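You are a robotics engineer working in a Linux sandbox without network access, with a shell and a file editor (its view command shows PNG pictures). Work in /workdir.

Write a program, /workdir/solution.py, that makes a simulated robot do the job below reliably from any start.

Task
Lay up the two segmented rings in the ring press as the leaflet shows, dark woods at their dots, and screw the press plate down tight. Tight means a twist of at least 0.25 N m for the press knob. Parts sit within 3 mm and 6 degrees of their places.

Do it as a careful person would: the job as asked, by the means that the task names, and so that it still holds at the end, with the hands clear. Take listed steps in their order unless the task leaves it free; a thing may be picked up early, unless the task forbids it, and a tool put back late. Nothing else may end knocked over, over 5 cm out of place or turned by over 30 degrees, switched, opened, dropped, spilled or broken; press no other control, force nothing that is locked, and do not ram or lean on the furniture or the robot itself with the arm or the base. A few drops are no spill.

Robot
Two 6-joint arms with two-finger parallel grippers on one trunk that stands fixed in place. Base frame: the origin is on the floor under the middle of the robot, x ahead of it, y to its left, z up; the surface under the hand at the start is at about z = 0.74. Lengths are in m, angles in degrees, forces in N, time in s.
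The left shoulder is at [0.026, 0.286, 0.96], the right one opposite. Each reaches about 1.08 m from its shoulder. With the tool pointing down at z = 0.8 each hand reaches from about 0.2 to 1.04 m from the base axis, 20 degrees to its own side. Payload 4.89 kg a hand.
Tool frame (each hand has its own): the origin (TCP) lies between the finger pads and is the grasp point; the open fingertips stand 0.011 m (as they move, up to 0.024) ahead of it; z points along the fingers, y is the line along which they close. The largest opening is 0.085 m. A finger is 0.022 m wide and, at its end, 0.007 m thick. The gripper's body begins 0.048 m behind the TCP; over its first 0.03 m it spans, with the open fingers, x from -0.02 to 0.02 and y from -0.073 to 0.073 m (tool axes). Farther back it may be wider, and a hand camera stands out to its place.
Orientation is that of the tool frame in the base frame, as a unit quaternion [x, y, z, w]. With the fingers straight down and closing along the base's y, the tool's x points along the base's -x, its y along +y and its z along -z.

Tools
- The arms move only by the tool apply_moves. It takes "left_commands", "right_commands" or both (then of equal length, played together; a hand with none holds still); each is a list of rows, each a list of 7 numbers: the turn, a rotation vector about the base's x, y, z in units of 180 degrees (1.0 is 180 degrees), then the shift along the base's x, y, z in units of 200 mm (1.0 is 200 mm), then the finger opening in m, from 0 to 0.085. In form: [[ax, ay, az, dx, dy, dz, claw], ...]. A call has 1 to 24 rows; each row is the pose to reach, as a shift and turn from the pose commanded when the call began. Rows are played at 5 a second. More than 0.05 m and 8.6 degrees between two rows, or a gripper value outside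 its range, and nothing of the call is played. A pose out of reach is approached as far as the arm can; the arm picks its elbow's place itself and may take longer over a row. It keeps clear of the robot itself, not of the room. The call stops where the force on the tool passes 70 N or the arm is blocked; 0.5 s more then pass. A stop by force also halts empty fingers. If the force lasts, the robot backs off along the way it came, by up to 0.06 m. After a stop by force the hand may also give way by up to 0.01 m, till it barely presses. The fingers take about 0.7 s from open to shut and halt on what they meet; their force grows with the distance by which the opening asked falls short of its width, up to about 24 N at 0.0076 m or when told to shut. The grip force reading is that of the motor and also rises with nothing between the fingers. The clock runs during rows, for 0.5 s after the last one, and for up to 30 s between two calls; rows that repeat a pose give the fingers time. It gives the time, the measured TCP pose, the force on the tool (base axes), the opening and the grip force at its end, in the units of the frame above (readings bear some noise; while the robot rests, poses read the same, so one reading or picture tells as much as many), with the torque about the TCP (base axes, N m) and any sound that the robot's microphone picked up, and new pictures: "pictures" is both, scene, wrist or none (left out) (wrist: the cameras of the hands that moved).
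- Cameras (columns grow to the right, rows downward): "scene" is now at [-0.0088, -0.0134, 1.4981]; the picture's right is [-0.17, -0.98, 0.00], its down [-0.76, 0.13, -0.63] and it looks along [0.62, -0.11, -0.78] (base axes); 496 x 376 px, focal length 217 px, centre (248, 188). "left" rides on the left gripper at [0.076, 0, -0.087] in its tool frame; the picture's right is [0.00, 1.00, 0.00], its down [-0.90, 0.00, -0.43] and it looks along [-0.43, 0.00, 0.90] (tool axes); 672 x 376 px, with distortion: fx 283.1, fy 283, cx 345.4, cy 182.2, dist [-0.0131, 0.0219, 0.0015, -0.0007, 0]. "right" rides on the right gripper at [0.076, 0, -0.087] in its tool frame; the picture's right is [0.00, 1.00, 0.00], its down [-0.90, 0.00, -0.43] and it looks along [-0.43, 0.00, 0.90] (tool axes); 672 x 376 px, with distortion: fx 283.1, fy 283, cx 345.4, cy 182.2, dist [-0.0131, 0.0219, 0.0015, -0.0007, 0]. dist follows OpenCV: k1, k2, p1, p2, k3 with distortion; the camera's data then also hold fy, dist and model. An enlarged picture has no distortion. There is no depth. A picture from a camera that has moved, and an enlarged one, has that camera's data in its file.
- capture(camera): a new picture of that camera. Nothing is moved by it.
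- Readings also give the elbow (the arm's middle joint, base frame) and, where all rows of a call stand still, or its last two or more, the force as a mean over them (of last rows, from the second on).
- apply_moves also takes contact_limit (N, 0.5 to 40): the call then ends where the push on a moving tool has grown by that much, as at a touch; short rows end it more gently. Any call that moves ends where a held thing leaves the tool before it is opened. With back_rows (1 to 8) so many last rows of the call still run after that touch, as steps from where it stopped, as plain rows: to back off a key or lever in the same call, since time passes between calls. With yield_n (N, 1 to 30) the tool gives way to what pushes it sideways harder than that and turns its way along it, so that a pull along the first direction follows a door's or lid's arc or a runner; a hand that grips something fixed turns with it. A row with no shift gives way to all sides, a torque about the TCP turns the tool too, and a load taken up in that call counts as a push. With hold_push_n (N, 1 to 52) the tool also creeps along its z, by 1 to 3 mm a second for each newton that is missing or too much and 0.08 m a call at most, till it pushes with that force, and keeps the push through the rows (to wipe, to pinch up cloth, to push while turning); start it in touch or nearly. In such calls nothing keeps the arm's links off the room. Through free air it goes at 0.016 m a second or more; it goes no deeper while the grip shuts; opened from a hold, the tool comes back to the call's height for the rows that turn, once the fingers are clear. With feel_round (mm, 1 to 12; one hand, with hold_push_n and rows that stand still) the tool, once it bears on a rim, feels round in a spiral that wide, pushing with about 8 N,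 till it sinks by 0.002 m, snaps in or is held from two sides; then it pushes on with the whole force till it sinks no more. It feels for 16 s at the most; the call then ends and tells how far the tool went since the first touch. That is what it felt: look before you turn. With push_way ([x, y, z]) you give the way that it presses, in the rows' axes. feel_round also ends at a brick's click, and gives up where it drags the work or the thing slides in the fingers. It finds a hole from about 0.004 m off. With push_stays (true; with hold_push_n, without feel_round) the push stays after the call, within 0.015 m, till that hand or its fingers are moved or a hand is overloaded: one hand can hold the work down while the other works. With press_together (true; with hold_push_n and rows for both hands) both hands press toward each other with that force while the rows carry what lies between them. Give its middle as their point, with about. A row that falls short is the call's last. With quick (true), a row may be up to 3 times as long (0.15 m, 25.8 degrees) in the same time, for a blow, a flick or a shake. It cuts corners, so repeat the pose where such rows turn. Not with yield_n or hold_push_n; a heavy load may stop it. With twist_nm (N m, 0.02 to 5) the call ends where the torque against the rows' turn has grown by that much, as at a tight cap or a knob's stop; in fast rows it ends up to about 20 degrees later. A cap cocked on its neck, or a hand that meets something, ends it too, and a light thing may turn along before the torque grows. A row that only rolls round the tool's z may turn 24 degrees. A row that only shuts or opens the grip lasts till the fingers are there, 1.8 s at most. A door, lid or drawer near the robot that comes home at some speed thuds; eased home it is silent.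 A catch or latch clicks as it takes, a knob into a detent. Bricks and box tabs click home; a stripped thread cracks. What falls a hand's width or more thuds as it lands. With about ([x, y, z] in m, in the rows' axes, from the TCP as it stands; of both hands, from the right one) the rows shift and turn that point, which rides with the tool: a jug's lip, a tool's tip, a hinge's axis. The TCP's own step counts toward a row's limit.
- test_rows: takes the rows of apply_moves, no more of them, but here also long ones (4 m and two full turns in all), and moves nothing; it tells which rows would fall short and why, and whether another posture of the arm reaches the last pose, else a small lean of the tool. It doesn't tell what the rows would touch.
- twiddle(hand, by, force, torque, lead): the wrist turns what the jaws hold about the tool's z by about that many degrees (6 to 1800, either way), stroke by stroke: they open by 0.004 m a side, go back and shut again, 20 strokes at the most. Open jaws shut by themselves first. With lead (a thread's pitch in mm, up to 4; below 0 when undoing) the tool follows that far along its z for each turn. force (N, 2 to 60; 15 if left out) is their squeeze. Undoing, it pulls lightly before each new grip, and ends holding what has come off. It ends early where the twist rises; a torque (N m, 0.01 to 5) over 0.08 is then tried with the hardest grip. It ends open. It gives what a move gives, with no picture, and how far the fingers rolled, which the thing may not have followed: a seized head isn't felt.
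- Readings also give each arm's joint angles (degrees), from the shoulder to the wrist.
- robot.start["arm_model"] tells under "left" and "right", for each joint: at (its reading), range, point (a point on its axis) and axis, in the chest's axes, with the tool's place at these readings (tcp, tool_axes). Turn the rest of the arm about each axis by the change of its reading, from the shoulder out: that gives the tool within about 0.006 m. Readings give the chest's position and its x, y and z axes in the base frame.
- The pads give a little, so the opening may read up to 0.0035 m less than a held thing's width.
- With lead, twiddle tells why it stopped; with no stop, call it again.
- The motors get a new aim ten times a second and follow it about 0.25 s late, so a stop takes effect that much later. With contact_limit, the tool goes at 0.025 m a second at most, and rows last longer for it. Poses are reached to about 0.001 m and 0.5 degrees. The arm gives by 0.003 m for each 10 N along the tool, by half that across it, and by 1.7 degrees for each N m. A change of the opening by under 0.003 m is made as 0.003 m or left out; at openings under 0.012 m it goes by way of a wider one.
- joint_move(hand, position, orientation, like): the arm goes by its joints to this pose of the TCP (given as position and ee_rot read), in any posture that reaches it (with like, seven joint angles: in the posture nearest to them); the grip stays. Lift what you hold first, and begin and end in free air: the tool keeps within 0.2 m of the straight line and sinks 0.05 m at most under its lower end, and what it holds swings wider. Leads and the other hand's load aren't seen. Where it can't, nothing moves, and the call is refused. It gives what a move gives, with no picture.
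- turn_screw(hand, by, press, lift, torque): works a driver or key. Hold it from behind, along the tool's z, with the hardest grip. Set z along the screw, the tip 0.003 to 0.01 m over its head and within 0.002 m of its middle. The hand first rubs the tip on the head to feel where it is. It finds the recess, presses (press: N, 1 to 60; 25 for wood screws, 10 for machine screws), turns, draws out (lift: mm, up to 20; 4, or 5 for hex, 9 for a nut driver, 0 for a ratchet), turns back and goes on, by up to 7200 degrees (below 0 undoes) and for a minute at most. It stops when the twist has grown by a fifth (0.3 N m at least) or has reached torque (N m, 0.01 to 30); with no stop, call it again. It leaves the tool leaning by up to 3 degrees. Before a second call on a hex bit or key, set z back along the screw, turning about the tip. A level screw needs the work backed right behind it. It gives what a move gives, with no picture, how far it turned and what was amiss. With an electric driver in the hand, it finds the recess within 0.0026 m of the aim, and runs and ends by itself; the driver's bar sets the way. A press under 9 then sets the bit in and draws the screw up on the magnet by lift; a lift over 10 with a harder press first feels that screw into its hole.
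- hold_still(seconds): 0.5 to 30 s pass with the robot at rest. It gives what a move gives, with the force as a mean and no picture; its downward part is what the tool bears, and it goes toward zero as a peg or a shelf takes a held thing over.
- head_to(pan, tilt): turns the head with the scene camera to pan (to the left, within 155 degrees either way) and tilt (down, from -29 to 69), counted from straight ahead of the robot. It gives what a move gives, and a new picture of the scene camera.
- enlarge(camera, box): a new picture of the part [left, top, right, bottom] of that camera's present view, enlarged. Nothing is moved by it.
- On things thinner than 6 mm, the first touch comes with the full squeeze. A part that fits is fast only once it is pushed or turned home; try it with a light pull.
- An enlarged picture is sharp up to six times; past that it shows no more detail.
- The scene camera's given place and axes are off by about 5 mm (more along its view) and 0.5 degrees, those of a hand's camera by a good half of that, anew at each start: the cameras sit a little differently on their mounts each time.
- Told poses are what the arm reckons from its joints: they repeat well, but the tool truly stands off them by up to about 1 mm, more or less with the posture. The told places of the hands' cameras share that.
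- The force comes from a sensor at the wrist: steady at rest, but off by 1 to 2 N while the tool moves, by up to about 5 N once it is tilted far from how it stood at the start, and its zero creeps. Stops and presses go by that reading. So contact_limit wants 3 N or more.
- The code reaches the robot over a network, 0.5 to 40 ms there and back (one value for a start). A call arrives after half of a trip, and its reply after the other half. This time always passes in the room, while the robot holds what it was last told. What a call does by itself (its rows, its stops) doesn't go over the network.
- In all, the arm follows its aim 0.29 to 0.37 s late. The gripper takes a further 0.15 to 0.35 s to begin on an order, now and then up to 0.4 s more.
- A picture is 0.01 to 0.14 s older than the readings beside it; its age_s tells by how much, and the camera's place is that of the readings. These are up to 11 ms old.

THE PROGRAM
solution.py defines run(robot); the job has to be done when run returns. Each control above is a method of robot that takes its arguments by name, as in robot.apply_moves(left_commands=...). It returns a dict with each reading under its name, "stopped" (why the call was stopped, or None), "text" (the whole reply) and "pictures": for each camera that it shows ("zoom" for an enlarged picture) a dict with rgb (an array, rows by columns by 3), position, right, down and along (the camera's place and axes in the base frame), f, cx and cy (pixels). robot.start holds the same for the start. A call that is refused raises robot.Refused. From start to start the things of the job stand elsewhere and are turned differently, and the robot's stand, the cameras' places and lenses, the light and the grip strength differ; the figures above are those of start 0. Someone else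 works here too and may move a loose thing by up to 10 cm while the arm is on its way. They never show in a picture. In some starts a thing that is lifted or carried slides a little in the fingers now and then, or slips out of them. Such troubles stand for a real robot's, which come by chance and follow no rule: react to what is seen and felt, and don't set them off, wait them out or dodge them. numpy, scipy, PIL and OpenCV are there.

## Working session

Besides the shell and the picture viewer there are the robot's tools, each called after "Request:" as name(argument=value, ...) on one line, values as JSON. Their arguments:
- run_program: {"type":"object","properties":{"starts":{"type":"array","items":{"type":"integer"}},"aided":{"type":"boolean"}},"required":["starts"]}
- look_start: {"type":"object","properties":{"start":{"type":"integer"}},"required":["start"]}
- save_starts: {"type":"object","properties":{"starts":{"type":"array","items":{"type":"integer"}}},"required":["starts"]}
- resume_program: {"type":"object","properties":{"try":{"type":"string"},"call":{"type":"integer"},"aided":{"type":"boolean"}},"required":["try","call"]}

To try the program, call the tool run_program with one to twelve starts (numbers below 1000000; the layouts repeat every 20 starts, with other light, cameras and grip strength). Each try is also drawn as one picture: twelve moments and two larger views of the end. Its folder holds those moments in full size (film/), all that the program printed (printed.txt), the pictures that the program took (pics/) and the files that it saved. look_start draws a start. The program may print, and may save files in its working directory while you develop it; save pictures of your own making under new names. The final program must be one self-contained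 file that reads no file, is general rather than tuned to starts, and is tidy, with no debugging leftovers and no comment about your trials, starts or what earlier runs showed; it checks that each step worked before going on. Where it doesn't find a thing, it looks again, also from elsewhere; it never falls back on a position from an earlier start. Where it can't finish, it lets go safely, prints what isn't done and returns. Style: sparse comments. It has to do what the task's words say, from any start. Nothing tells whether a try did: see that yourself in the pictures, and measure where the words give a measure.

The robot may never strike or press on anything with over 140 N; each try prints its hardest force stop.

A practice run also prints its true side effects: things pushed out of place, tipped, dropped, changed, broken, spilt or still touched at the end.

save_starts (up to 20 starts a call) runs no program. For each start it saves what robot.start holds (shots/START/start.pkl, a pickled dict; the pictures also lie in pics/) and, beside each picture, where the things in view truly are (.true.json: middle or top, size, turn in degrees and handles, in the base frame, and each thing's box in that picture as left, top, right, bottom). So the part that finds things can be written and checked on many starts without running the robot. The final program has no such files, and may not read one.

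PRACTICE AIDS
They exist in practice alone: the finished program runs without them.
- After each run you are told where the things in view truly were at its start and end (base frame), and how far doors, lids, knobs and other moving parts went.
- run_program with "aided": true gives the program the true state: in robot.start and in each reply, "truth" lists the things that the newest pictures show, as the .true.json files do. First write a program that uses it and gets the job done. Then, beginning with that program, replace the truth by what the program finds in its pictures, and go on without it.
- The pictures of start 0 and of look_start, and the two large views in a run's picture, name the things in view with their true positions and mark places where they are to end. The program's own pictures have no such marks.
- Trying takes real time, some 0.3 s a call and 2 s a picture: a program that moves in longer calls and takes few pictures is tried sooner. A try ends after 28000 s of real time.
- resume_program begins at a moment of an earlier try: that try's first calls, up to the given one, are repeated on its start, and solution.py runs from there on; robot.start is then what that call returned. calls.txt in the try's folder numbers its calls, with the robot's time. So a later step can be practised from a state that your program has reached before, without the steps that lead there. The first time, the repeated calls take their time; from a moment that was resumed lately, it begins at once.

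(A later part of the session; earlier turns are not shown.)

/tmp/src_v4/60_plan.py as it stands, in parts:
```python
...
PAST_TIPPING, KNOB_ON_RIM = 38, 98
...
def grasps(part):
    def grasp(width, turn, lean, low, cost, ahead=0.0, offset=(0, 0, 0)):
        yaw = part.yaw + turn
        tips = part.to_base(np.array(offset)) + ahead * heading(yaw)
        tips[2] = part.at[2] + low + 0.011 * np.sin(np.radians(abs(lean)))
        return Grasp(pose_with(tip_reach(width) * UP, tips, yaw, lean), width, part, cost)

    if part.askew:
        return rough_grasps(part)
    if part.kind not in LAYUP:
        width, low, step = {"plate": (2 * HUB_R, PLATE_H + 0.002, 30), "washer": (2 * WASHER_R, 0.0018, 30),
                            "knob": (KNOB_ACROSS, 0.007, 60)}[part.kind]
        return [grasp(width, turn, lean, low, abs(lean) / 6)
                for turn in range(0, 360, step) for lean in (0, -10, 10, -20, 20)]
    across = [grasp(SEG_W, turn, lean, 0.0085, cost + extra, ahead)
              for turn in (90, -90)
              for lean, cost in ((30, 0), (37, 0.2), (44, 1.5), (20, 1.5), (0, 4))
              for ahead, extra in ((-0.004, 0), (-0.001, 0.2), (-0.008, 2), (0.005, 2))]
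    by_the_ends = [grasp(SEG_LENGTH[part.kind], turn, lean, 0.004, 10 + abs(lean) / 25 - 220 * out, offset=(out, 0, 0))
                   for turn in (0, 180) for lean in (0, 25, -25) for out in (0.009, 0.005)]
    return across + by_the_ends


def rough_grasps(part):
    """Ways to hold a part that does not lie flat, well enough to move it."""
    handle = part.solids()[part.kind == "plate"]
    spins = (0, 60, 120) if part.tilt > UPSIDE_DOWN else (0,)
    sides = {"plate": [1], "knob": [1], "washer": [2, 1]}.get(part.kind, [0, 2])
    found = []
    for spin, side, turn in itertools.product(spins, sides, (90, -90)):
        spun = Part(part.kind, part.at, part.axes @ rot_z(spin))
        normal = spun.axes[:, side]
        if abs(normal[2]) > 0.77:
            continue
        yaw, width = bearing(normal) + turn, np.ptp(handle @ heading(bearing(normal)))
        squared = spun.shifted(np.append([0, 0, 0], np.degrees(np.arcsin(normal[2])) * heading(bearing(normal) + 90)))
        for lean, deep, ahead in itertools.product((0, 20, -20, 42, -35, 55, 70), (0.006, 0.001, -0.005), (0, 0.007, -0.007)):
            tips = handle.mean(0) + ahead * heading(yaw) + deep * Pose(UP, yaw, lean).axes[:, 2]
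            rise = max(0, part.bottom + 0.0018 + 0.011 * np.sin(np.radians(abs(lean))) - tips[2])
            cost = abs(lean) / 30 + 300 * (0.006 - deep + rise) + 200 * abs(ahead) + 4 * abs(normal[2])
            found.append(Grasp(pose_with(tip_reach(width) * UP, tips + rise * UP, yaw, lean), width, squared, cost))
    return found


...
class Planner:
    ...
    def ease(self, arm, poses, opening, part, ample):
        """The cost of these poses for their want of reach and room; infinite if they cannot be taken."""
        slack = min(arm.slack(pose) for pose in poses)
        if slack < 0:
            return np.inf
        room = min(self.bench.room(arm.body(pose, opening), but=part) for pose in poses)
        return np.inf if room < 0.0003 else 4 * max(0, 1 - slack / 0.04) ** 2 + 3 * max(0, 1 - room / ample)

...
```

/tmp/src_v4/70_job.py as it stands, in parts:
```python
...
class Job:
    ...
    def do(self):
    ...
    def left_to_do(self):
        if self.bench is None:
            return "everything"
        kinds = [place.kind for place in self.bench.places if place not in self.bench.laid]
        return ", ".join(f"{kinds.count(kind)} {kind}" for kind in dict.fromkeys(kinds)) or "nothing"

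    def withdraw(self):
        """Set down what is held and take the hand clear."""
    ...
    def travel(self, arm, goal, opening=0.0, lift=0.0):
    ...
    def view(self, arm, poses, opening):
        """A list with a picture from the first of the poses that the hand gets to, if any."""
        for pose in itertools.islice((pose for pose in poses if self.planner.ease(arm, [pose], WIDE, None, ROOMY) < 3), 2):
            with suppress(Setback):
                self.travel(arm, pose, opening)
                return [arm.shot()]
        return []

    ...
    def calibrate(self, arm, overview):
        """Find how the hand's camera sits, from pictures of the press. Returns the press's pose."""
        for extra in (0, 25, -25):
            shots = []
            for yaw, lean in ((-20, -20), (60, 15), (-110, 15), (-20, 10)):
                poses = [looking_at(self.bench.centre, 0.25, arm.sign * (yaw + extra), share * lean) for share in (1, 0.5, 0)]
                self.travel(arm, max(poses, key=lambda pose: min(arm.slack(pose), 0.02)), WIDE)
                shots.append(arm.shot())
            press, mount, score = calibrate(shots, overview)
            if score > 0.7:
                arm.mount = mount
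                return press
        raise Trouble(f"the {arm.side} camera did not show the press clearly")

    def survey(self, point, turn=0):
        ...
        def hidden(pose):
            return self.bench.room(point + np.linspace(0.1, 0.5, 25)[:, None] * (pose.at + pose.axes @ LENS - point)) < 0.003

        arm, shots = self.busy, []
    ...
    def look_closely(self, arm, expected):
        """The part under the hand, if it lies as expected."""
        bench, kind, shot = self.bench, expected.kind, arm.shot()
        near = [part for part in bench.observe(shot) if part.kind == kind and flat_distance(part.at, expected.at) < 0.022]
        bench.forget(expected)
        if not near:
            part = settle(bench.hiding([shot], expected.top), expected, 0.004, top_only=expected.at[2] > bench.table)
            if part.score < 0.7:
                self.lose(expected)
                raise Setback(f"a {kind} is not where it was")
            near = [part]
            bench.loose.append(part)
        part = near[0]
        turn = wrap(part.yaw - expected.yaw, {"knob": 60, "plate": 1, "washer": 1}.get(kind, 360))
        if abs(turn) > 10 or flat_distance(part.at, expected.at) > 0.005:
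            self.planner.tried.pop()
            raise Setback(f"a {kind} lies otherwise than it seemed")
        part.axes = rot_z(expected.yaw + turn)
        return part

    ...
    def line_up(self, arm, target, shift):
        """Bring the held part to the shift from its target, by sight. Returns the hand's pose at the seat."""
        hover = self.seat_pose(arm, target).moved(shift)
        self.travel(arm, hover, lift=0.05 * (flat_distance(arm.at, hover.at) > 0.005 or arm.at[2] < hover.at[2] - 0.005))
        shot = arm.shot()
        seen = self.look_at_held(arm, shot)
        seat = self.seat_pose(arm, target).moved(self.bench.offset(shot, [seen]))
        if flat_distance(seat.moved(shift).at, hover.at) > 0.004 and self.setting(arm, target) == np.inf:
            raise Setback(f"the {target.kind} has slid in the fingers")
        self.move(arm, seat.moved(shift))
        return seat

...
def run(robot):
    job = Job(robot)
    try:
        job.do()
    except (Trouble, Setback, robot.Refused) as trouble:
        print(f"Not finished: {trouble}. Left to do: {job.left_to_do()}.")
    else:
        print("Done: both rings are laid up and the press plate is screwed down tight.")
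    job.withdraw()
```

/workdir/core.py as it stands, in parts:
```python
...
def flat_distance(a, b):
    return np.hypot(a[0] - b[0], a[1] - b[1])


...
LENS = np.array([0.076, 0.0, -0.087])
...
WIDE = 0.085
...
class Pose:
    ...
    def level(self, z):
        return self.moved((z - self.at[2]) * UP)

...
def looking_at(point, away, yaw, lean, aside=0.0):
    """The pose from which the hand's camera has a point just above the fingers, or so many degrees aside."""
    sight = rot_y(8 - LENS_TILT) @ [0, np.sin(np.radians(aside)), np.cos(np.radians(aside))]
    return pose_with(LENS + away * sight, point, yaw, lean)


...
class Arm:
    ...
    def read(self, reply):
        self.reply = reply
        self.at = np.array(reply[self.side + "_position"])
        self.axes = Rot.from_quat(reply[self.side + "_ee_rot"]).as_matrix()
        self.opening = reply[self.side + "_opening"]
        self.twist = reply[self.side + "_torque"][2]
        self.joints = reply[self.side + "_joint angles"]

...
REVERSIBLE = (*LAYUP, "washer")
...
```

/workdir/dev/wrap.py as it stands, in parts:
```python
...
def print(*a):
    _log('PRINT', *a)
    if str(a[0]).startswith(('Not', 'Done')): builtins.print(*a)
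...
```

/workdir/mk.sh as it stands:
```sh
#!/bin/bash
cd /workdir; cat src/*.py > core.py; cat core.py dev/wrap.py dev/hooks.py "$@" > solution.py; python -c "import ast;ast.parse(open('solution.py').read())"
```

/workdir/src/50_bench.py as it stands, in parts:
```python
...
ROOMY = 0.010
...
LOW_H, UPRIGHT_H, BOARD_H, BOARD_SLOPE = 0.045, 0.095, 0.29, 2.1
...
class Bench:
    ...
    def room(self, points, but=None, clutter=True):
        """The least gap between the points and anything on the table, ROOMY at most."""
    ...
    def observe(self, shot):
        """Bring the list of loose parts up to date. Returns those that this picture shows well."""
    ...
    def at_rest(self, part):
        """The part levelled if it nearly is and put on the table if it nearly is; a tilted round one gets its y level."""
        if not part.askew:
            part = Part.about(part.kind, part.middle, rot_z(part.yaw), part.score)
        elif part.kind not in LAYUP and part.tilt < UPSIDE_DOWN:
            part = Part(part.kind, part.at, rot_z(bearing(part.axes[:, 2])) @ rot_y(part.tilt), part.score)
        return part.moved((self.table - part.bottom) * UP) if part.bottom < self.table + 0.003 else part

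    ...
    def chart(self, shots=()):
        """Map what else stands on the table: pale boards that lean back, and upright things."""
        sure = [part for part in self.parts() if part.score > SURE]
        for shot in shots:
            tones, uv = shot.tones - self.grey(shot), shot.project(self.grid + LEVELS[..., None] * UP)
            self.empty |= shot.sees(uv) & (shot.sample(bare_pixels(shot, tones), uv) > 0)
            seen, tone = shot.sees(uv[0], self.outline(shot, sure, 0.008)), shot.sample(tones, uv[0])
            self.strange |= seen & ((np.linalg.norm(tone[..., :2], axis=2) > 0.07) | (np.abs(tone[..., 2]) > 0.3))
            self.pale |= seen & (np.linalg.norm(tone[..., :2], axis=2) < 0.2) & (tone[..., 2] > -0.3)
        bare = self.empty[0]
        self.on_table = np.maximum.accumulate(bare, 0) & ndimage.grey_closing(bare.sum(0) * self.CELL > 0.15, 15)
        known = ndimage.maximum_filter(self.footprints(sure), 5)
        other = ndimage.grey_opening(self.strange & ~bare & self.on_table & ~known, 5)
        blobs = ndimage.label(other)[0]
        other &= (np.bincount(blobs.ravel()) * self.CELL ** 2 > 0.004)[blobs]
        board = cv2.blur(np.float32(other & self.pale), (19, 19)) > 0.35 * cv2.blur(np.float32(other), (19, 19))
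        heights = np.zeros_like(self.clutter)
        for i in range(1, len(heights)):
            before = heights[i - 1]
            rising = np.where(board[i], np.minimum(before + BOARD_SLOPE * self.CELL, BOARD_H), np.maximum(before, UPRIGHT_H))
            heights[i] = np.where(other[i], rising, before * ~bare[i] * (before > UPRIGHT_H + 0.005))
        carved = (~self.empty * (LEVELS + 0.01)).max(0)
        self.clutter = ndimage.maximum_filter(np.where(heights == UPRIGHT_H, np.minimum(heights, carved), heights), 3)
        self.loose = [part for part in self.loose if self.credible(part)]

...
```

```bash
cd /workdir; python - <<'E'
def sub(f, a, b):
    s = open(f).read(); assert s.count(a) == 1, (f, a, s.count(a)); open(f, 'w').write(s.replace(a, b))
f='src/50_bench.py'
sub(f, '"""The part levelled if it nearly is and put on the table if it nearly is; a tilted round one gets its y level."""',
       '"""The part made level and set on the table where it nearly is so; a tilted round one gets its y level."""')
sub(f, """            rising = np.where(board[i], np.minimum(before + BOARD_SLOPE * self.CELL, BOARD_H), np.maximum(before, UPRIGHT_H))
""", """            leaning = np.minimum(before + BOARD_SLOPE * self.CELL, BOARD_H)
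            rising = np.where(board[i], leaning, np.maximum(before, UPRIGHT_H))
""")
f='src/60_plan.py'
sub(f, """        for lean, deep, ahead in itertools.product((0, 20, -20, 42, -35, 55, 70), (0.006, 0.001, -0.005), (0, 0.007, -0.007)):
""", """        for lean, deep, ahead in itertools.product(leans, (0.006, 0.001, -0.005), (0, 0.007, -0.007)):
""")
sub(f, """    found = []
    for spin, side, turn in""", """    leans = (0, 20, -20, 42, -35, 55, 70)
    found = []
    for spin, side, turn in""")
sub(f, """        if part.askew:
            tips += [PAST_TIPPING, 180 - PAST_TIPPING] if part.kind in REVERSIBLE else [KNOB_ON_RIM] * (part.kind == "knob")
""", """        if part.askew and part.kind in REVERSIBLE:
            tips += [PAST_TIPPING, 180 - PAST_TIPPING]
        elif part.askew and part.kind == "knob":
            tips += [KNOB_ON_RIM]
""")
f='src/70_job.py'
sub(f, """        for pose in itertools.islice((pose for pose in poses if self.planner.ease(arm, [pose], WIDE, None, ROOMY) < 3), 2):
""", """        easy = (pose for pose in poses if self.planner.ease(arm, [pose], WIDE, None, ROOMY) < 3)
        for pose in itertools.islice(easy, 2):
""")
sub(f, """                poses = [looking_at(self.bench.centre, 0.25, arm.sign * (yaw + extra), share * lean) for share in (1, 0.5, 0)]
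""", """                poses = [looking_at(self.bench.centre, 0.25, arm.sign * (yaw + extra), share * lean)
                         for share in (1, 0.5, 0)]
""")
sub(f, """            return self.bench.room(point + np.linspace(0.1, 0.5, 25)[:, None] * (pose.at + pose.axes @ LENS - point)) < 0.003
""", """            to_lens = pose.at + pose.axes @ LENS - point
            return self.bench.room(point + np.linspace(0.1, 0.5, 25)[:, None] * to_lens) < 0.003
""")
sub(f, """        near = [part for part in bench.observe(shot) if part.kind == kind and flat_distance(part.at, expected.at) < 0.022]
""", """        near = [part for part in bench.observe(shot)
                if part.kind == kind and flat_distance(part.at, expected.at) < 0.022]
""")
sub(f, """        self.travel(arm, hover, lift=0.05 * (flat_distance(arm.at, hover.at) > 0.005 or arm.at[2] < hover.at[2] - 0.005))
""", """        hovering = flat_distance(arm.at, hover.at) <= 0.005 and arm.at[2] >= hover.at[2] - 0.005
        self.travel(arm, hover, lift=0.0 if hovering else 0.05)
""")
sub(f, """    try:
        job.do()
    except (Trouble, Setback, robot.Refused) as trouble:
        print(f"Not finished: {trouble}. Left to do: {job.left_to_do()}.")
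    else:
        print("Done: both rings are laid up and the press plate is screwed down tight.")
    job.withdraw()
""", """    try:
        job.do()
        outcome = "Done: both rings are laid up and the press plate is screwed down tight."
    except Exception as trouble:
        outcome = f"Not finished: {trouble}. Left to do: {job.left_to_do()}."
    with suppress(robot.Refused):
        job.withdraw()
    print(outcome)
""")
E
./mk.sh dev/x_drop.py; awk 'length>120' core.py; sed -n 80,200p dev/wrap.py; cat dev/hooks.py | head -60; grep -n "^# ---" -B3 core.py
```

```text
@_after(Job, 'calibrate')
def _(r, job, arm, ov): _log('calibrated', arm.side, r, arm.mount)
@_after(Job, 'take_in')
def _(r, job, shots): _log('loose', ' '.join(f'{p.kind[:3]}{p.score:.2f}' for p in sorted(job.bench.loose, key=lambda p: p.kind)))
@_before(Job, 'take')
def _(job, plan):
    _log('TAKE', plan.arm.side, _desc(plan.part), f'cost {plan.cost:.1f} lean {plan.grasp.pose.lean} yaw {plan.grasp.pose.yaw:.0f} open {plan.opening:.3f} ->', _desc(plan.target))
    pickle.dump(dict(press=job.bench.press, mounts=[a.mount for a in job.arms], loose=[(p.kind, p.at, p.axes, p.score) for p in job.bench.loose],
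         laid=[(job.bench.places.index(k), p.kind, p.at, p.axes, p.score) for k, p in job.bench.laid.items()], clutter=job.bench.clutter.astype(np.float16), on_table=job.bench.on_table, vox=np.packbits(job.bench.empty), strange=job.bench.strange, pale=job.bench.pale,
         busy=job.busy and job.busy.side), open(f'state_{_N[0]:04d}.pkl', 'wb'))
@_after(Job, 'look_at_held')
def _(r, job, arm, shot, *a):
    _log('held', _desc(r), 'tool', _mm(job.held.at), _true_near(r) if r.kind in LAYUP else ''); _overlay(shot, r.to_base(r.edges(shot.at)[:, 0]), 'held')
@_before(Job, 'look_at_held')
def _(job, arm, shot, *a): _log('held before', _mm(job.held.at))
_fp = fit_press
def fit_press(shot, guess, spread, reaches, mask=None):
    r = _fp(shot, guess, spread, reaches, mask); _log('press', _mm((r[0] - guess)[:3]), round(r[0][3] - guess[3], 2), 'score', round(r[1], 2)); return r
_init = Job.__init__
def _job_init(self, robot): _init(self, robot); _JOB[0] = self
Job.__init__ = _job_init
_run = run
def run(robot):
    t0 = _time.process_time()
    try: _run(_Proxy(robot))
    except Exception: _log(traceback.format_exc()); builtins.print(traceback.format_exc()[-700:])
    _log('END cpu', _time.process_time() - t0)
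    b = _JOB[0].bench
    if b: pickle.dump(dict(press=b.press), open('end.pkl', 'wb'))
@_after(Job, 'retrieve')
def _(r, job, lost, *a):
    _log('retrieved', lost.kind, r, '; loose', ' '.join(f'{p.kind[:3]}{p.score:.2f}' for p in sorted(job.bench.loose, key=lambda p: p.kind)))
@_before(Bench, 'locate')
def _(b, shots, kind, near):
    pickle.dump(dict(press=b.press, shots=[{**{k: v for k, v in s.__dict__.items() if k != 'tones'}, 'rgb': s.rgb.astype(np.float16)} for s in shots], kind=kind, near=near, truth=_TRUTH[0], loose=[(p.kind, p.at, p.axes, p.score) for p in b.loose],
         laid=[(b.places.index(k), p.kind, p.at, p.axes, p.score) for k, p in b.laid.items()]), open(f'locate_{_N[0]:04d}.pkl', 'wb'))
@_after(Bench, 'locate')
def _(r, b, shots, kind, near):
    _log('RETRIEVED', kind, _desc(r) + _true_near(r))
    if r:
        for i, s in enumerate(shots[1:2]): _overlay(s, r.to_base(r.edges(s.at)[:, 0]), f'loc{i}')
@_after(Job, 'measure')
def _(r, job, shots, place): _log('measure', len(shots), place.kind, _mm((r.middle - place.middle) @ place.axes), f'{wrap(r.yaw - place.yaw):.1f} tilt {r.tilt:.1f} s {r.score:.2f}', _true_near(r))
@_before(Job, 'let_go')
def _(job, arm, *a): _log('let go')
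87-def prism(outline, low, high):
88-    return np.vstack([outline + low * UP, outline + high * UP])
89-
90:# ---------------------------------------------------------------- hands
--
290-        return shot
291-
292-
293:# ---------------------------------------------------------------- pictures
--
443-    return x, report
444-
445-
446:# ---------------------------------------------------------------- the press
--
519-    seen, met = (sum(entry[k].sum() for entry in report[:len(close)]) for k in (0, 1))
520-    return x[:4], x[4:], met / max(seen, 200)
521-
522:# ---------------------------------------------------------------- the parts
--
838-        return [(middles[i], turns[i]) for i in unlike[:6]]
839-
840-
841:# ---------------------------------------------------------------- the bench
--
1092-        return sorted(spots, key=lambda spot: flat_distance(spot, part.at) + 2 * abs(spot[1]))
1093-
1094-
1095:# ---------------------------------------------------------------- planning
--
1334-                                   + [Pose(point, *goal.angles) for point in points[k:]] + [goal])
1335-
1336-
1337:# ---------------------------------------------------------------- the job
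```

```bash
cd /workdir; for f in src/20_arm.py src/40_parts.py; do sed -i '1i\\' $f; done; ./mk.sh dev/x_drop.py; grep -n "^# ---" -B3 core.py | head -24
```

```text
88-    return np.vstack([outline + low * UP, outline + high * UP])
89-
90-
91:# ---------------------------------------------------------------- hands
--
291-        return shot
292-
293-
294:# ---------------------------------------------------------------- pictures
--
444-    return x, report
445-
446-
447:# ---------------------------------------------------------------- the press
--
521-    return x[:4], x[4:], met / max(seen, 200)
522-
523-
524:# ---------------------------------------------------------------- the parts
--
840-        return [(middles[i], turns[i]) for i in unlike[:6]]
841-
842-
843:# ---------------------------------------------------------------- the bench
```

Request:
run_program(starts=[203,211,216], aided=true)

```text
start 203: the program ran to its end; ended at 1090 s after 551 calls; force stops 0; side effects: none; picture: runs/034_start203/film.png
truly, at the start (base frame, m): walnut segment middle [0.59, -0.079, 0.75], turned 16.0 degrees; walnut segment middle [0.755, -0.324, 0.75], turned -104.0 degrees; walnut segment middle [0.616, 0.237, 0.75], turned -83.0 degrees; walnut segment middle [0.604, -0.218, 0.75], turned 14.0 degrees; maple segment middle [0.609, 0.042, 0.75], turned -78.0 degrees; maple segment middle [0.753, 0.246, 0.75], turned -172.0 degrees; maple segment middle [0.564, -0.288, 0.75], turned -52.0 degrees; maple segment middle [0.614, 0.123, 0.75], turned 177.0 degrees; purpleheart segment middle [0.762, 0.114, 0.75], turned -174.0 degrees; purpleheart segment middle [0.761, -0.213, 0.75], turned -1.0 degrees; purpleheart segment middle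 [0.673, -0.211, 0.75], turned 122.0 degrees; purpleheart segment middle [0.837, -0.294, 0.75], turned -164.0 degrees; cherry segment middle [0.68, 0.16, 0.75], turned -128.0 degrees; cherry segment middle [0.844, -0.209, 0.75], turned -27.0 degrees; cherry segment middle [0.926, -0.001, 0.75], turned -176.0 degrees; cherry segment middle [0.808, 0.238, 0.75], turned 169.0 degrees
truly, at the end (base frame, m): walnut segment middle [0.721, -0.055, 0.768], turned 180.0 degrees; walnut segment middle [0.77, -0.104, 0.768], turned -90.0 degrees; maple segment middle [0.735, -0.09, 0.768], turned -135.0 degrees; purpleheart segment middle [0.791, -0.107, 0.788], turned -67.0 degrees; purpleheart segment middle [0.719, -0.076, 0.788], turned -157.0 degrees; cherry segment middle [0.749, -0.106, 0.788], turned -112.0 degrees; cherry segment middle [0.719, -0.034, 0.788], turned 157.0 degrees; cherry segment middle [0.821, -0.076, 0.788], turned -23.0 degrees; press plate middle [0.77, -0.055, 0.813], turned -118.0 degrees; nylon washer middle [0.77, -0.056, 0.832], turned 8.0 degrees; press knob middle [0.77, -0.055, 0.849], turned -142.0 degrees; walnut spacer middle [0.685, 0.475, 0.786], turned -90.0 degrees; walnut spacer middle [0.685, 0.425, 0.786], turned -90.0 degrees; walnut spacer middle [0.685, 0.375, 0.786], turned -90.0 degrees; walnut spacer middle [0.685, 0.325, 0.786], turned -90.0 degrees; peg board middle [0.685, 0.4, 0.754], turned -90.0 degrees
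Done: both rings are laid up and the press plate is screwed down tight.

start 211: the program ran to its end; ended at 1191 s after 639 calls; force stops 0; side effects: none; picture: runs/034_start211/film.png
truly, at the start (base frame, m): walnut segment middle [0.5, -0.141, 0.75], turned -112.0 degrees; walnut segment middle [0.657, -0.325, 0.75], turned 94.0 degrees; walnut segment middle [0.478, 0.178, 0.75], turned 112.0 degrees; walnut segment middle [0.432, -0.229, 0.75], turned -153.0 degrees; maple segment middle [0.418, 0.087, 0.75], turned 60.0 degrees; maple segment middle [0.565, 0.152, 0.75], turned 85.0 degrees; maple segment middle [0.363, -0.263, 0.75], turned -17.0 degrees; maple segment middle [0.453, 0.266, 0.75], turned 43.0 degrees; purpleheart segment middle [0.628, 0.093, 0.75], turned -177.0 degrees; purpleheart segment middle [0.609, -0.216, 0.75], turned -7.0 degrees; purpleheart segment middle [0.436, -0.127, 0.75], turned 164.0 degrees; purpleheart segment middle [0.783, -0.321, 0.75], turned -32.0 degrees; cherry segment middle [0.531, 0.095, 0.75], turned 85.0 degrees; cherry segment middle [0.716, -0.24, 0.75], turned 128.0 degrees; cherry segment middle [0.802, 0.019, 0.75], turned -148.0 degrees; cherry segment middle [0.661, 0.214, 0.75], turned -32.0 degrees
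truly, at the end (base frame, m): walnut segment middle [0.571, -0.055, 0.768], turned -180.0 degrees; walnut segment middle [0.62, -0.104, 0.768], turned -90.0 degrees; maple segment middle [0.585, -0.09, 0.768], turned -135.0 degrees; purpleheart segment middle [0.569, -0.076, 0.788], turned -158.0 degrees; purpleheart segment middle [0.641, -0.106, 0.788], turned -68.0 degrees; cherry segment middle [0.67, -0.076, 0.788], turned -23.0 degrees; cherry segment middle [0.599, -0.107, 0.788], turned -112.0 degrees; cherry segment middle [0.568, -0.034, 0.788], turned 158.0 degrees; press plate middle [0.62, -0.055, 0.813], turned -116.0 degrees; nylon washer middle [0.62, -0.055, 0.832], turned -173.0 degrees; press knob middle [0.62, -0.055, 0.849], turned -89.0 degrees; walnut spacer middle [0.535, 0.425, 0.786], turned -90.0 degrees; walnut spacer middle [0.535, 0.475, 0.786], turned -90.0 degrees; walnut spacer middle [0.535, 0.375, 0.786], turned -90.0 degrees; walnut spacer middle [0.535, 0.325, 0.786], turned -90.0 degrees; balance weight middle [0.5, 0.55, 0.75], turned 180.0 degrees
Done: both rings are laid up and the press plate is screwed down tight.

start 216: the program ran to its end; ended at 1180 s after 649 calls; force stops 0; side effects: none; picture: runs/034_start216/film.png
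truly, at the start (base frame, m): walnut segment middle [0.47, 0.035, 0.75], turned 65.0 degrees; walnut segment middle [0.725, -0.241, 0.75], turned 29.0 degrees; walnut segment middle [0.549, 0.202, 0.75], turned -13.0 degrees; walnut segment middle [0.628, -0.182, 0.75], turned -175.0 degrees; maple segment middle [0.532, 0.07, 0.75], turned -11.0 degrees; maple segment middle [0.707, 0.363, 0.75], turned -101.0 degrees; maple segment middle [0.533, -0.218, 0.75], turned -24.0 degrees; maple segment middle [0.503, 0.288, 0.75], turned 28.0 degrees; purpleheart segment middle [0.716, 0.225, 0.75], turned 155.0 degrees; purpleheart segment middle [0.728, -0.167, 0.75], turned -15.0 degrees; purpleheart segment middle [0.652, -0.11, 0.75], turned -179.0 degrees; purpleheart segment middle [0.825, -0.217, 0.75], turned 116.0 degrees; cherry segment middle [0.629, 0.213, 0.75], turned 179.0 degrees; cherry segment middle [0.867, -0.084, 0.75], turned -19.0 degrees; cherry segment middle [0.777, 0.205, 0.75], turned -177.0 degrees; cherry segment middle [0.769, 0.311, 0.75], turned 4.0 degrees
truly, at the end (base frame, m): walnut segment middle [0.72, -0.004, 0.768], turned -90.0 degrees; walnut segment middle [0.671, 0.045, 0.768], turned -180.0 degrees; maple segment middle [0.685, 0.01, 0.768], turned -135.0 degrees; purpleheart segment middle [0.741, -0.006, 0.788], turned -67.0 degrees; purpleheart segment middle [0.669, 0.024, 0.788], turned -158.0 degrees; cherry segment middle [0.771, 0.024, 0.788], turned -23.0 degrees; cherry segment middle [0.698, -0.006, 0.788], turned -112.0 degrees; cherry segment middle [0.669, 0.066, 0.788], turned 158.0 degrees; press plate middle [0.72, 0.044, 0.813], turned 87.0 degrees; nylon washer middle [0.721, 0.045, 0.832],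 turned 109.0 degrees; press knob middle [0.72, 0.045, 0.849], turned -77.0 degrees; walnut spacer middle [0.635, 0.475, 0.786], turned -90.0 degrees; walnut spacer middle [0.635, 0.425, 0.786], turned -90.0 degrees; walnut spacer middle [0.635, 0.525, 0.786], turned -90.0 degrees; walnut spacer middle [0.635, 0.575, 0.786], turned -90.0 degrees; peg board middle [0.635, 0.5, 0.754], turned -90.0 degrees
Done: both rings are laid up and the press plate is screwed down tight.
```

```bash
cd /workdir; for r in runs/034_*; do echo == $r; grep -c INJECT $r/log.txt; grep -E 'PRINT|Traceback' $r/log.txt | grep -v injected | cut -c1-140; done; ./mk.sh; cp core.py solution.py; cp -r src /tmp/src_v5; python -c "import solution"; wc solution.py
```

```text
== runs/034_start203
7
[551 1090s] PRINT Done: both rings are laid up and the press plate is screwed down tight.
== runs/034_start211
10
[72 114s] PRINT Trying again: a walnut is not where it was
[639 1191s] PRINT Done: both rings are laid up and the press plate is screwed down tight.
== runs/034_start216
10
[226 354s] PRINT Trying again: a purpleheart slipped out
[616 964s] PRINT Trying again: a knob slipped out
[649 1180s] PRINT Done: both rings are laid up and the press plate is screwed down tight.
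 1810 10339 87615 solution.py
```

Request:
run_program(starts=[300,321,342,363,384,405])

```text
start 300: the program ran to its end; ended at 747 s after 370 calls; force stops 0; side effects: none; picture: runs/035_start300/film.png
truly, at the start (base frame, m): walnut segment middle [0.517, -0.292, 0.75], turned 1.0 degrees; walnut segment middle [0.732, -0.389, 0.75], turned 177.0 degrees; walnut segment middle [0.601, 0.16, 0.75], turned 179.0 degrees; walnut segment middle [0.603, -0.342, 0.75], turned 169.0 degrees; maple segment middle [0.484, 0.014, 0.75], turned -23.0 degrees; maple segment middle [0.672, 0.166, 0.75], turned -159.0 degrees; maple segment middle [0.431, -0.25, 0.75], turned 115.0 degrees; maple segment middle [0.424, 0.071, 0.75], turned -8.0 degrees; purpleheart segment middle [0.661, 0.073, 0.75], turned 173.0 degrees; purpleheart segment middle [0.679, -0.276, 0.75], turned -1.0 degrees; purpleheart segment middle [0.614, -0.272, 0.75], turned -129.0 degrees; purpleheart segment middle [0.781, -0.395, 0.75], turned 179.0 degrees; cherry segment middle [0.584, 0.074, 0.75], turned -173.0 degrees; cherry segment middle [0.819, -0.148, 0.75], turned -15.0 degrees; cherry segment middle [0.729, 0.069, 0.75], turned 103.0 degrees; cherry segment middle [0.738, 0.175, 0.75], turned -10.0 degrees
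truly, at the end (base frame, m): walnut segment middle [0.621, -0.106, 0.768], turned -180.0 degrees; walnut segment middle [0.669, -0.154, 0.768], turned -90.0 degrees; maple segment middle [0.635, -0.14, 0.768], turned -135.0 degrees; purpleheart segment middle [0.649, -0.054, 0.788], turned 112.0 degrees; purpleheart segment middle [0.691, -0.157, 0.788], turned -68.0 degrees; purpleheart segment middle [0.619, -0.127, 0.788], turned -158.0 degrees; cherry segment middle [0.648, -0.157, 0.788], turned -112.0 degrees; cherry segment middle [0.619, -0.084, 0.788], turned 157.0 degrees; press plate middle [0.671, -0.105, 0.813], turned -114.0 degrees; nylon washer middle [0.67, -0.106, 0.832], turned 7.0 degrees; press knob middle [0.67, -0.105, 0.849], turned 137.0 degrees; walnut spacer middle [0.585, 0.425, 0.786], turned -90.0 degrees; walnut spacer middle [0.585, 0.375, 0.786], turned -90.0 degrees; walnut spacer middle [0.585, 0.325, 0.786], turned -90.0 degrees; walnut spacer middle [0.585, 0.275, 0.786], turned -90.0 degrees; peg board middle [0.585, 0.35, 0.754], turned -90.0 degrees
Trying again: a walnut is not where it was
Trying again: a walnut is not where it was
Done: both rings are laid up and the press plate is screwed down tight.

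start 321: the program ran to its end; ended at 706 s after 348 calls; force stops 0; side effects: none; picture: runs/035_start321/film.png
truly, at the start (base frame, m): walnut segment middle [0.509, -0.053, 0.75], turned -98.0 degrees; walnut segment middle [0.694, -0.206, 0.75], turned 153.0 degrees; walnut segment middle [0.511, 0.304, 0.75], turned 36.0 degrees; walnut segment middle [0.608, -0.207, 0.75], turned 164.0 degrees; maple segment middle [0.52, 0.103, 0.75], turned 107.0 degrees; maple segment middle [0.673, 0.35, 0.75], turned -139.0 degrees; maple segment middle [0.414, -0.156, 0.75], turned 172.0 degrees; maple segment middle [0.391, 0.244, 0.75], turned -150.0 degrees; purpleheart segment middle [0.671, 0.226, 0.75], turned 153.0 degrees; purpleheart segment middle [0.683, -0.129, 0.75], turned 5.0 degrees; purpleheart segment middle [0.588, -0.118, 0.75], turned -177.0 degrees; purpleheart segment middle [0.785, -0.224, 0.75], turned 140.0 degrees; cherry segment middle [0.524, 0.191, 0.75], turned 164.0 degrees; cherry segment middle [0.754, -0.108, 0.75], turned 177.0 degrees; cherry segment middle [0.732, 0.197, 0.75], turned 178.0 degrees; cherry segment middle [0.735, 0.291, 0.75], turned 2.0 degrees
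truly, at the end (base frame, m): walnut segment middle [0.621, 0.044, 0.768], turned 180.0 degrees; walnut segment middle [0.67, -0.005, 0.768], turned -90.0 degrees; maple segment middle [0.635, 0.01, 0.768], turned -135.0 degrees; purpleheart segment middle [0.648, 0.095, 0.788], turned 112.0 degrees; purpleheart segment middle [0.691, -0.006, 0.788], turned -68.0 degrees; purpleheart segment middle [0.62, 0.023, 0.788], turned -158.0 degrees; cherry segment middle [0.619, 0.065, 0.788], turned 157.0 degrees; cherry segment middle [0.649, -0.006, 0.788], turned -112.0 degrees; press plate middle [0.67, 0.045, 0.813], turned -92.0 degrees; nylon washer middle [0.671, 0.045, 0.832], turned -114.0 degrees; press knob middle [0.67, 0.045, 0.849], turned -94.0 degrees; walnut spacer middle [0.585, 0.425, 0.786], turned -90.0 degrees; walnut spacer middle [0.585, 0.475, 0.786], turned -90.0 degrees; walnut spacer middle [0.585, 0.525, 0.786], turned -90.0 degrees; walnut spacer middle [0.585, 0.575, 0.786], turned -90.0 degrees; peg board middle [0.585, 0.5, 0.754], turned -90.0 degrees
Done: both rings are laid up and the press plate is screwed down tight.

start 342: the program ran to its end; ended at 677 s after 336 calls; force stops 0; side effects: none; picture: runs/035_start342/film.png
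truly, at the start (base frame, m): walnut segment middle [0.45, -0.08, 0.75], turned -144.0 degrees; walnut segment middle [0.674, -0.216, 0.75], turned -159.0 degrees; walnut segment middle [0.585, 0.217, 0.75], turned -8.0 degrees; walnut segment middle [0.504, -0.171, 0.75], turned 33.0 degrees; maple segment middle [0.486, 0.032, 0.75], turned 148.0 degrees; maple segment middle [0.655, 0.323, 0.75], turned -175.0 degrees; maple segment middle [0.353, -0.117, 0.75], turned 47.0 degrees; maple segment middle [0.561, 0.287, 0.75], turned -15.0 degrees; purpleheart segment middle [0.64, 0.212, 0.75], turned 167.0 degrees; purpleheart segment middle [0.533, -0.097, 0.75], turned -1.0 degrees; purpleheart segment middle [0.654, -0.132, 0.75], turned 48.0 degrees; purpleheart segment middle [0.84, -0.081, 0.75], turned 101.0 degrees; cherry segment middle [0.499, 0.196, 0.75], turned -30.0 degrees; cherry segment middle [0.759, -0.096, 0.75], turned 136.0 degrees; cherry segment middle [0.718, 0.215, 0.75], turned -158.0 degrees; cherry segment middle [0.719, 0.335, 0.75], turned 167.0 degrees
truly, at the end (base frame, m): walnut segment middle [0.67, -0.004, 0.768], turned -90.0 degrees; walnut segment middle [0.621, 0.045, 0.768], turned -180.0 degrees; maple segment middle [0.635, 0.01, 0.768], turned -135.0 degrees; purpleheart segment middle [0.62, 0.024, 0.788], turned -158.0 degrees; purpleheart segment middle [0.691, -0.006, 0.788], turned -67.0 degrees; cherry segment middle [0.619, 0.066, 0.788], turned 157.0 degrees; cherry segment middle [0.649, -0.006, 0.788], turned -113.0 degrees; cherry segment middle [0.721, 0.025, 0.788], turned -23.0 degrees; press plate middle [0.671, 0.045, 0.813], turned -99.0 degrees; nylon washer middle [0.67, 0.045, 0.832],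 turned -141.0 degrees; press knob middle [0.67, 0.045, 0.849], turned -77.0 degrees; walnut spacer middle [0.585, 0.425, 0.786], turned -90.0 degrees; walnut spacer middle [0.585, 0.475, 0.786], turned -90.0 degrees; walnut spacer middle [0.585, 0.525, 0.786], turned -90.0 degrees; walnut spacer middle [0.585, 0.575, 0.786], turned -90.0 degrees; peg board middle [0.585, 0.5, 0.754], turned -90.0 degrees
Done: both rings are laid up and the press plate is screwed down tight.

start 363: the program ran to its end; ended at 929 s after 462 calls; force stops 0; side effects: none; picture: runs/035_start363/film.png
truly, at the start (base frame, m): walnut segment middle [0.59, -0.079, 0.75], turned 16.0 degrees; walnut segment middle [0.755, -0.324, 0.75], turned -104.0 degrees; walnut segment middle [0.616, 0.237, 0.75], turned -83.0 degrees; walnut segment middle [0.604, -0.218, 0.75], turned 14.0 degrees; maple segment middle [0.609, 0.042, 0.75], turned -78.0 degrees; maple segment middle [0.753, 0.246, 0.75], turned -172.0 degrees; maple segment middle [0.564, -0.288, 0.75], turned -52.0 degrees; maple segment middle [0.614, 0.123, 0.75], turned 177.0 degrees; purpleheart segment middle [0.762, 0.114, 0.75], turned -174.0 degrees; purpleheart segment middle [0.761, -0.213, 0.75], turned -1.0 degrees; purpleheart segment middle [0.673, -0.211, 0.75], turned 122.0 degrees; purpleheart segment middle [0.837, -0.294, 0.75], turned -164.0 degrees; cherry segment middle [0.68, 0.16, 0.75], turned -128.0 degrees; cherry segment middle [0.844, -0.209, 0.75], turned -27.0 degrees; cherry segment middle [0.926, -0.001, 0.75], turned -176.0 degrees; cherry segment middle [0.808, 0.238, 0.75], turned 169.0 degrees
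truly, at the end (base frame, m): walnut segment middle [0.77, -0.104, 0.768], turned -90.0 degrees; walnut segment middle [0.721, -0.055, 0.768], turned 180.0 degrees; maple segment middle [0.735, -0.091, 0.768], turned -135.0 degrees; purpleheart segment middle [0.791, -0.107, 0.788], turned -68.0 degrees; purpleheart segment middle [0.718, -0.076, 0.788], turned -157.0 degrees; cherry segment middle [0.748, -0.105, 0.788], turned -112.0 degrees; cherry segment middle [0.719, -0.034, 0.788], turned 157.0 degrees; cherry segment middle [0.821, -0.076, 0.788], turned -23.0 degrees; press plate middle [0.771, -0.055, 0.813], turned -112.0 degrees; nylon washer middle [0.77, -0.055, 0.832], turned 8.0 degrees; press knob middle [0.77, -0.055, 0.849], turned -86.0 degrees; walnut spacer middle [0.685, 0.475, 0.786], turned -90.0 degrees; walnut spacer middle [0.685, 0.425, 0.786], turned -90.0 degrees; walnut spacer middle [0.685, 0.375, 0.786], turned -90.0 degrees; walnut spacer middle [0.685, 0.325, 0.786], turned -90.0 degrees; balance weight middle [0.65, 0.55, 0.75], turned 180.0 degrees
Trying again: a walnut slipped out
Trying again: a maple slipped out
Trying again: a maple slipped out
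Trying again: a maple slipped out
Done: both rings are laid up and the press plate is screwed down tight.

start 384: the program ran to its end; ended at 783 s after 377 calls; force stops 0; side effects: none; picture: runs/035_start384/film.png
truly, at the start (base frame, m): walnut segment middle [0.666, -0.109, 0.75], turned 1.0 degrees; walnut segment middle [0.879, -0.243, 0.75], turned 56.0 degrees; walnut segment middle [0.631, 0.249, 0.75], turned -85.0 degrees; walnut segment middle [0.778, -0.243, 0.75], turned -62.0 degrees; maple segment middle [0.589, 0.119, 0.75], turned -86.0 degrees; maple segment middle [0.771, 0.3, 0.75], turned 102.0 degrees; maple segment middle [0.599, -0.19, 0.75], turned 163.0 degrees; maple segment middle [0.585, 0.184, 0.75], turned -71.0 degrees; purpleheart segment middle [0.782, 0.195, 0.75], turned -175.0 degrees; purpleheart segment middle [0.764, -0.104, 0.75], turned -1.0 degrees; purpleheart segment middle [0.615, 0.0, 0.75], turned -16.0 degrees; purpleheart segment middle [0.892, -0.151, 0.75], turned 26.0 degrees; cherry segment middle [0.73, 0.207, 0.75], turned -170.0 degrees; cherry segment middle [0.833, -0.082, 0.75], turned -113.0 degrees; cherry segment middle [0.829, 0.2, 0.75], turned 173.0 degrees; cherry segment middle [0.832, 0.342, 0.75], turned -5.0 degrees
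truly, at the end (base frame, m): walnut segment middle [0.722, 0.045, 0.768], turned -180.0 degrees; walnut segment middle [0.77, -0.005, 0.768], turned -90.0 degrees; maple segment middle [0.735, 0.01, 0.768], turned -135.0 degrees; purpleheart segment middle [0.791, -0.006, 0.788], turned -67.0 degrees; purpleheart segment middle [0.75, 0.096, 0.788], turned 112.0 degrees; purpleheart segment middle [0.719, 0.024, 0.788], turned -158.0 degrees; cherry segment middle [0.749, -0.006, 0.788], turned -113.0 degrees; cherry segment middle [0.721, 0.066, 0.788], turned 158.0 degrees; press plate middle [0.771, 0.045, 0.813], turned 154.0 degrees; nylon washer middle [0.77, 0.044, 0.832], turned -120.0 degrees; press knob middle [0.77, 0.045, 0.849], turned -33.0 degrees; walnut spacer middle [0.685, 0.425, 0.786], turned -90.0 degrees; walnut spacer middle [0.685, 0.475, 0.786], turned -90.0 degrees; walnut spacer middle [0.685, 0.525, 0.786], turned -90.0 degrees; walnut spacer middle [0.685, 0.575, 0.786], turned -90.0 degrees; peg board middle [0.685, 0.5, 0.754], turned -90.0 degrees
Trying again: a walnut is not where it was
Done: both rings are laid up and the press plate is screwed down tight.

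start 405: the program ran to its end; ended at 720 s after 358 calls; force stops 0; side effects: none; picture: runs/035_start405/film.png
truly, at the start (base frame, m): walnut segment middle [0.322, -0.181, 0.75], turned 77.0 degrees; walnut segment middle [0.665, -0.224, 0.75], turned 64.0 degrees; walnut segment middle [0.427, 0.157, 0.75], turned 31.0 degrees; walnut segment middle [0.443, -0.265, 0.75], turned 169.0 degrees; maple segment middle [0.489, 0.218, 0.75], turned -11.0 degrees; maple segment middle [0.612, 0.22, 0.75], turned -178.0 degrees; maple segment middle [0.358, -0.248, 0.75], turned -117.0 degrees; maple segment middle [0.407, 0.285, 0.75], turned -76.0 degrees; purpleheart segment middle [0.566, 0.12, 0.75], turned 177.0 degrees; purpleheart segment middle [0.596, -0.232, 0.75], turned -30.0 degrees; purpleheart segment middle [0.429, -0.132, 0.75], turned -65.0 degrees; purpleheart segment middle [0.79, -0.208, 0.75], turned -5.0 degrees; cherry segment middle [0.435, 0.025, 0.75], turned -29.0 degrees; cherry segment middle [0.799, -0.116, 0.75], turned 18.0 degrees; cherry segment middle [0.63, 0.11, 0.75], turned 109.0 degrees; cherry segment middle [0.67, 0.198, 0.75], turned 2.0 degrees
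truly, at the end (base frame, m): walnut segment middle [0.572, -0.055, 0.768], turned -180.0 degrees; walnut segment middle [0.62, -0.105, 0.768], turned -90.0 degrees; maple segment middle [0.585, -0.09, 0.768], turned -135.0 degrees; purpleheart segment middle [0.599, -0.004, 0.788], turned 112.0 degrees; purpleheart segment middle [0.569, -0.076, 0.788], turned -157.0 degrees; purpleheart segment middle [0.641, -0.106, 0.788], turned -68.0 degrees; cherry segment middle [0.599, -0.106, 0.788], turned -112.0 degrees; cherry segment middle [0.569, -0.034, 0.788], turned 157.0 degrees; press plate middle [0.621, -0.055, 0.813], turned -116.0 degrees; nylon washer middle [0.62, -0.055, 0.832], turned -145.0 degrees; press knob middle [0.62, -0.055, 0.849], turned 28.0 degrees; walnut spacer middle [0.535, 0.425, 0.786], turned -90.0 degrees; walnut spacer middle [0.535, 0.475, 0.786], turned -90.0 degrees; walnut spacer middle [0.535, 0.375, 0.786], turned -90.0 degrees; walnut spacer middle [0.535, 0.325, 0.786], turned -90.0 degrees; balance weight middle [0.5, 0.55, 0.75], turned 180.0 degrees
Done: both rings are laid up and the press plate is screwed down tight.
```

View /workdir/runs/035_start363/film.png

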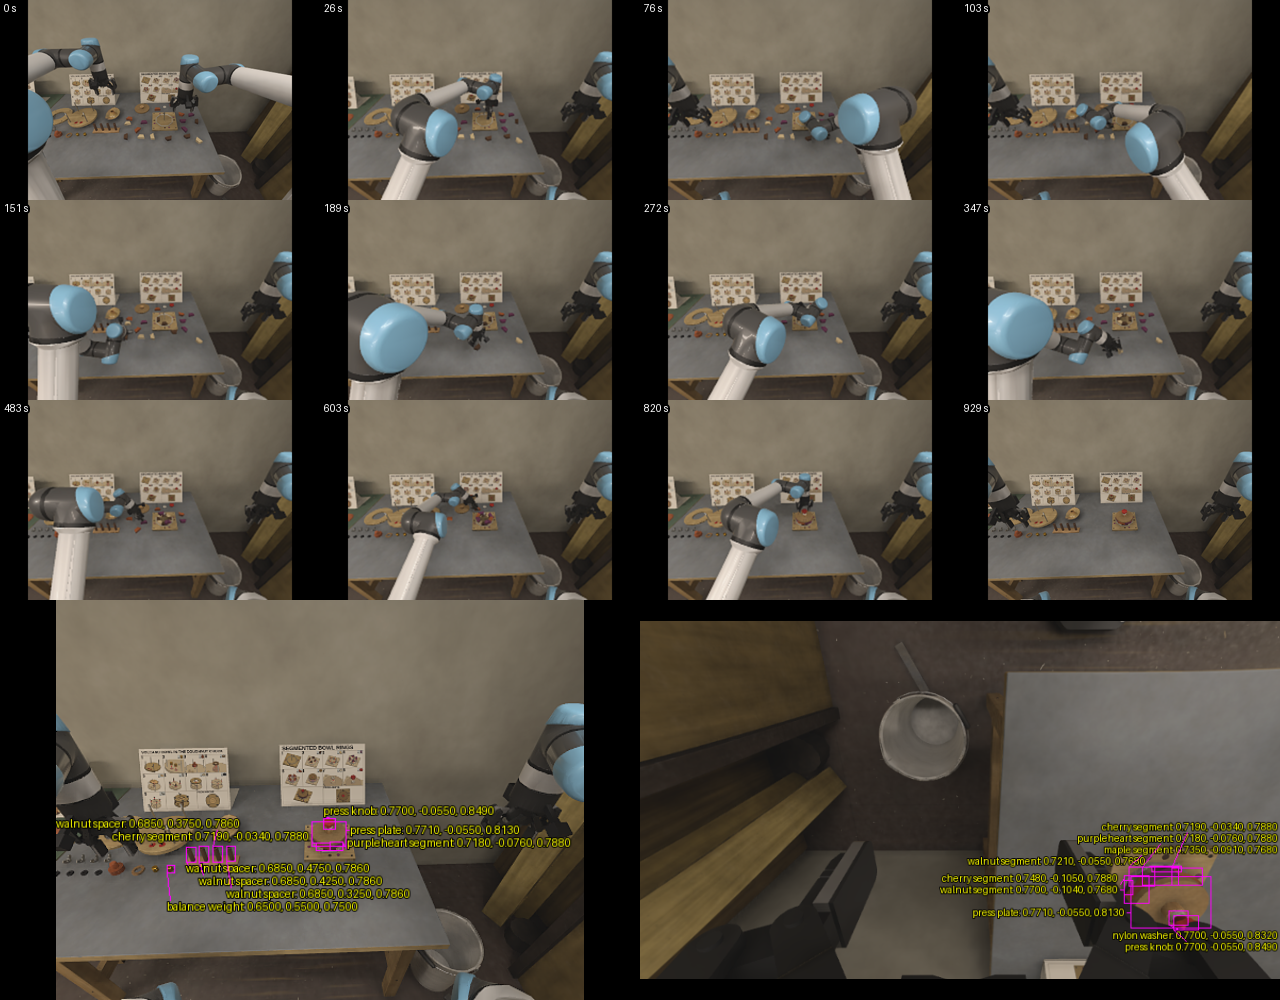

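```bash
cd /workdir; ls runs/035_start363; ls runs/035_start363/film; grep -n -i -E "twiddle" runs/035_start363/calls.txt | cut -c1-250; tail -22 runs/035_start363/calls.txt | cut -c1-200
```

```text
calls.txt
film
film.png
pics
printed.txt
solution.py
00_0s.png
01_26s.png
02_76s.png
03_103s.png
04_151s.png
05_189s.png
06_272s.png
07_347s.png
08_483s.png
09_603s.png
10_820s.png
11_929s.png
453:453 820.3 s twiddle
454:454 889.9 s twiddle
455:455 916.7 s twiddle
441 728.4 s apply_moves
442 730.3 s apply_moves
443 732.4 s apply_moves
444 737.2 s apply_moves
445 738.5 s apply_moves
446 738.5 s capture
447 739.4 s apply_moves
448 740.7 s apply_moves
449 745.3 s apply_moves
450 749.0 s apply_moves
451 750.0 s apply_moves
452 750.9 s apply_moves
453 820.3 s twiddle
454 889.9 s twiddle
455 916.7 s twiddle
456 918.8 s apply_moves
457 920.1 s apply_moves
458 921.4 s apply_moves
459 922.9 s apply_moves
460 923.7 s apply_moves
461 924.6 s apply_moves
462 928.8 s apply_moves
```

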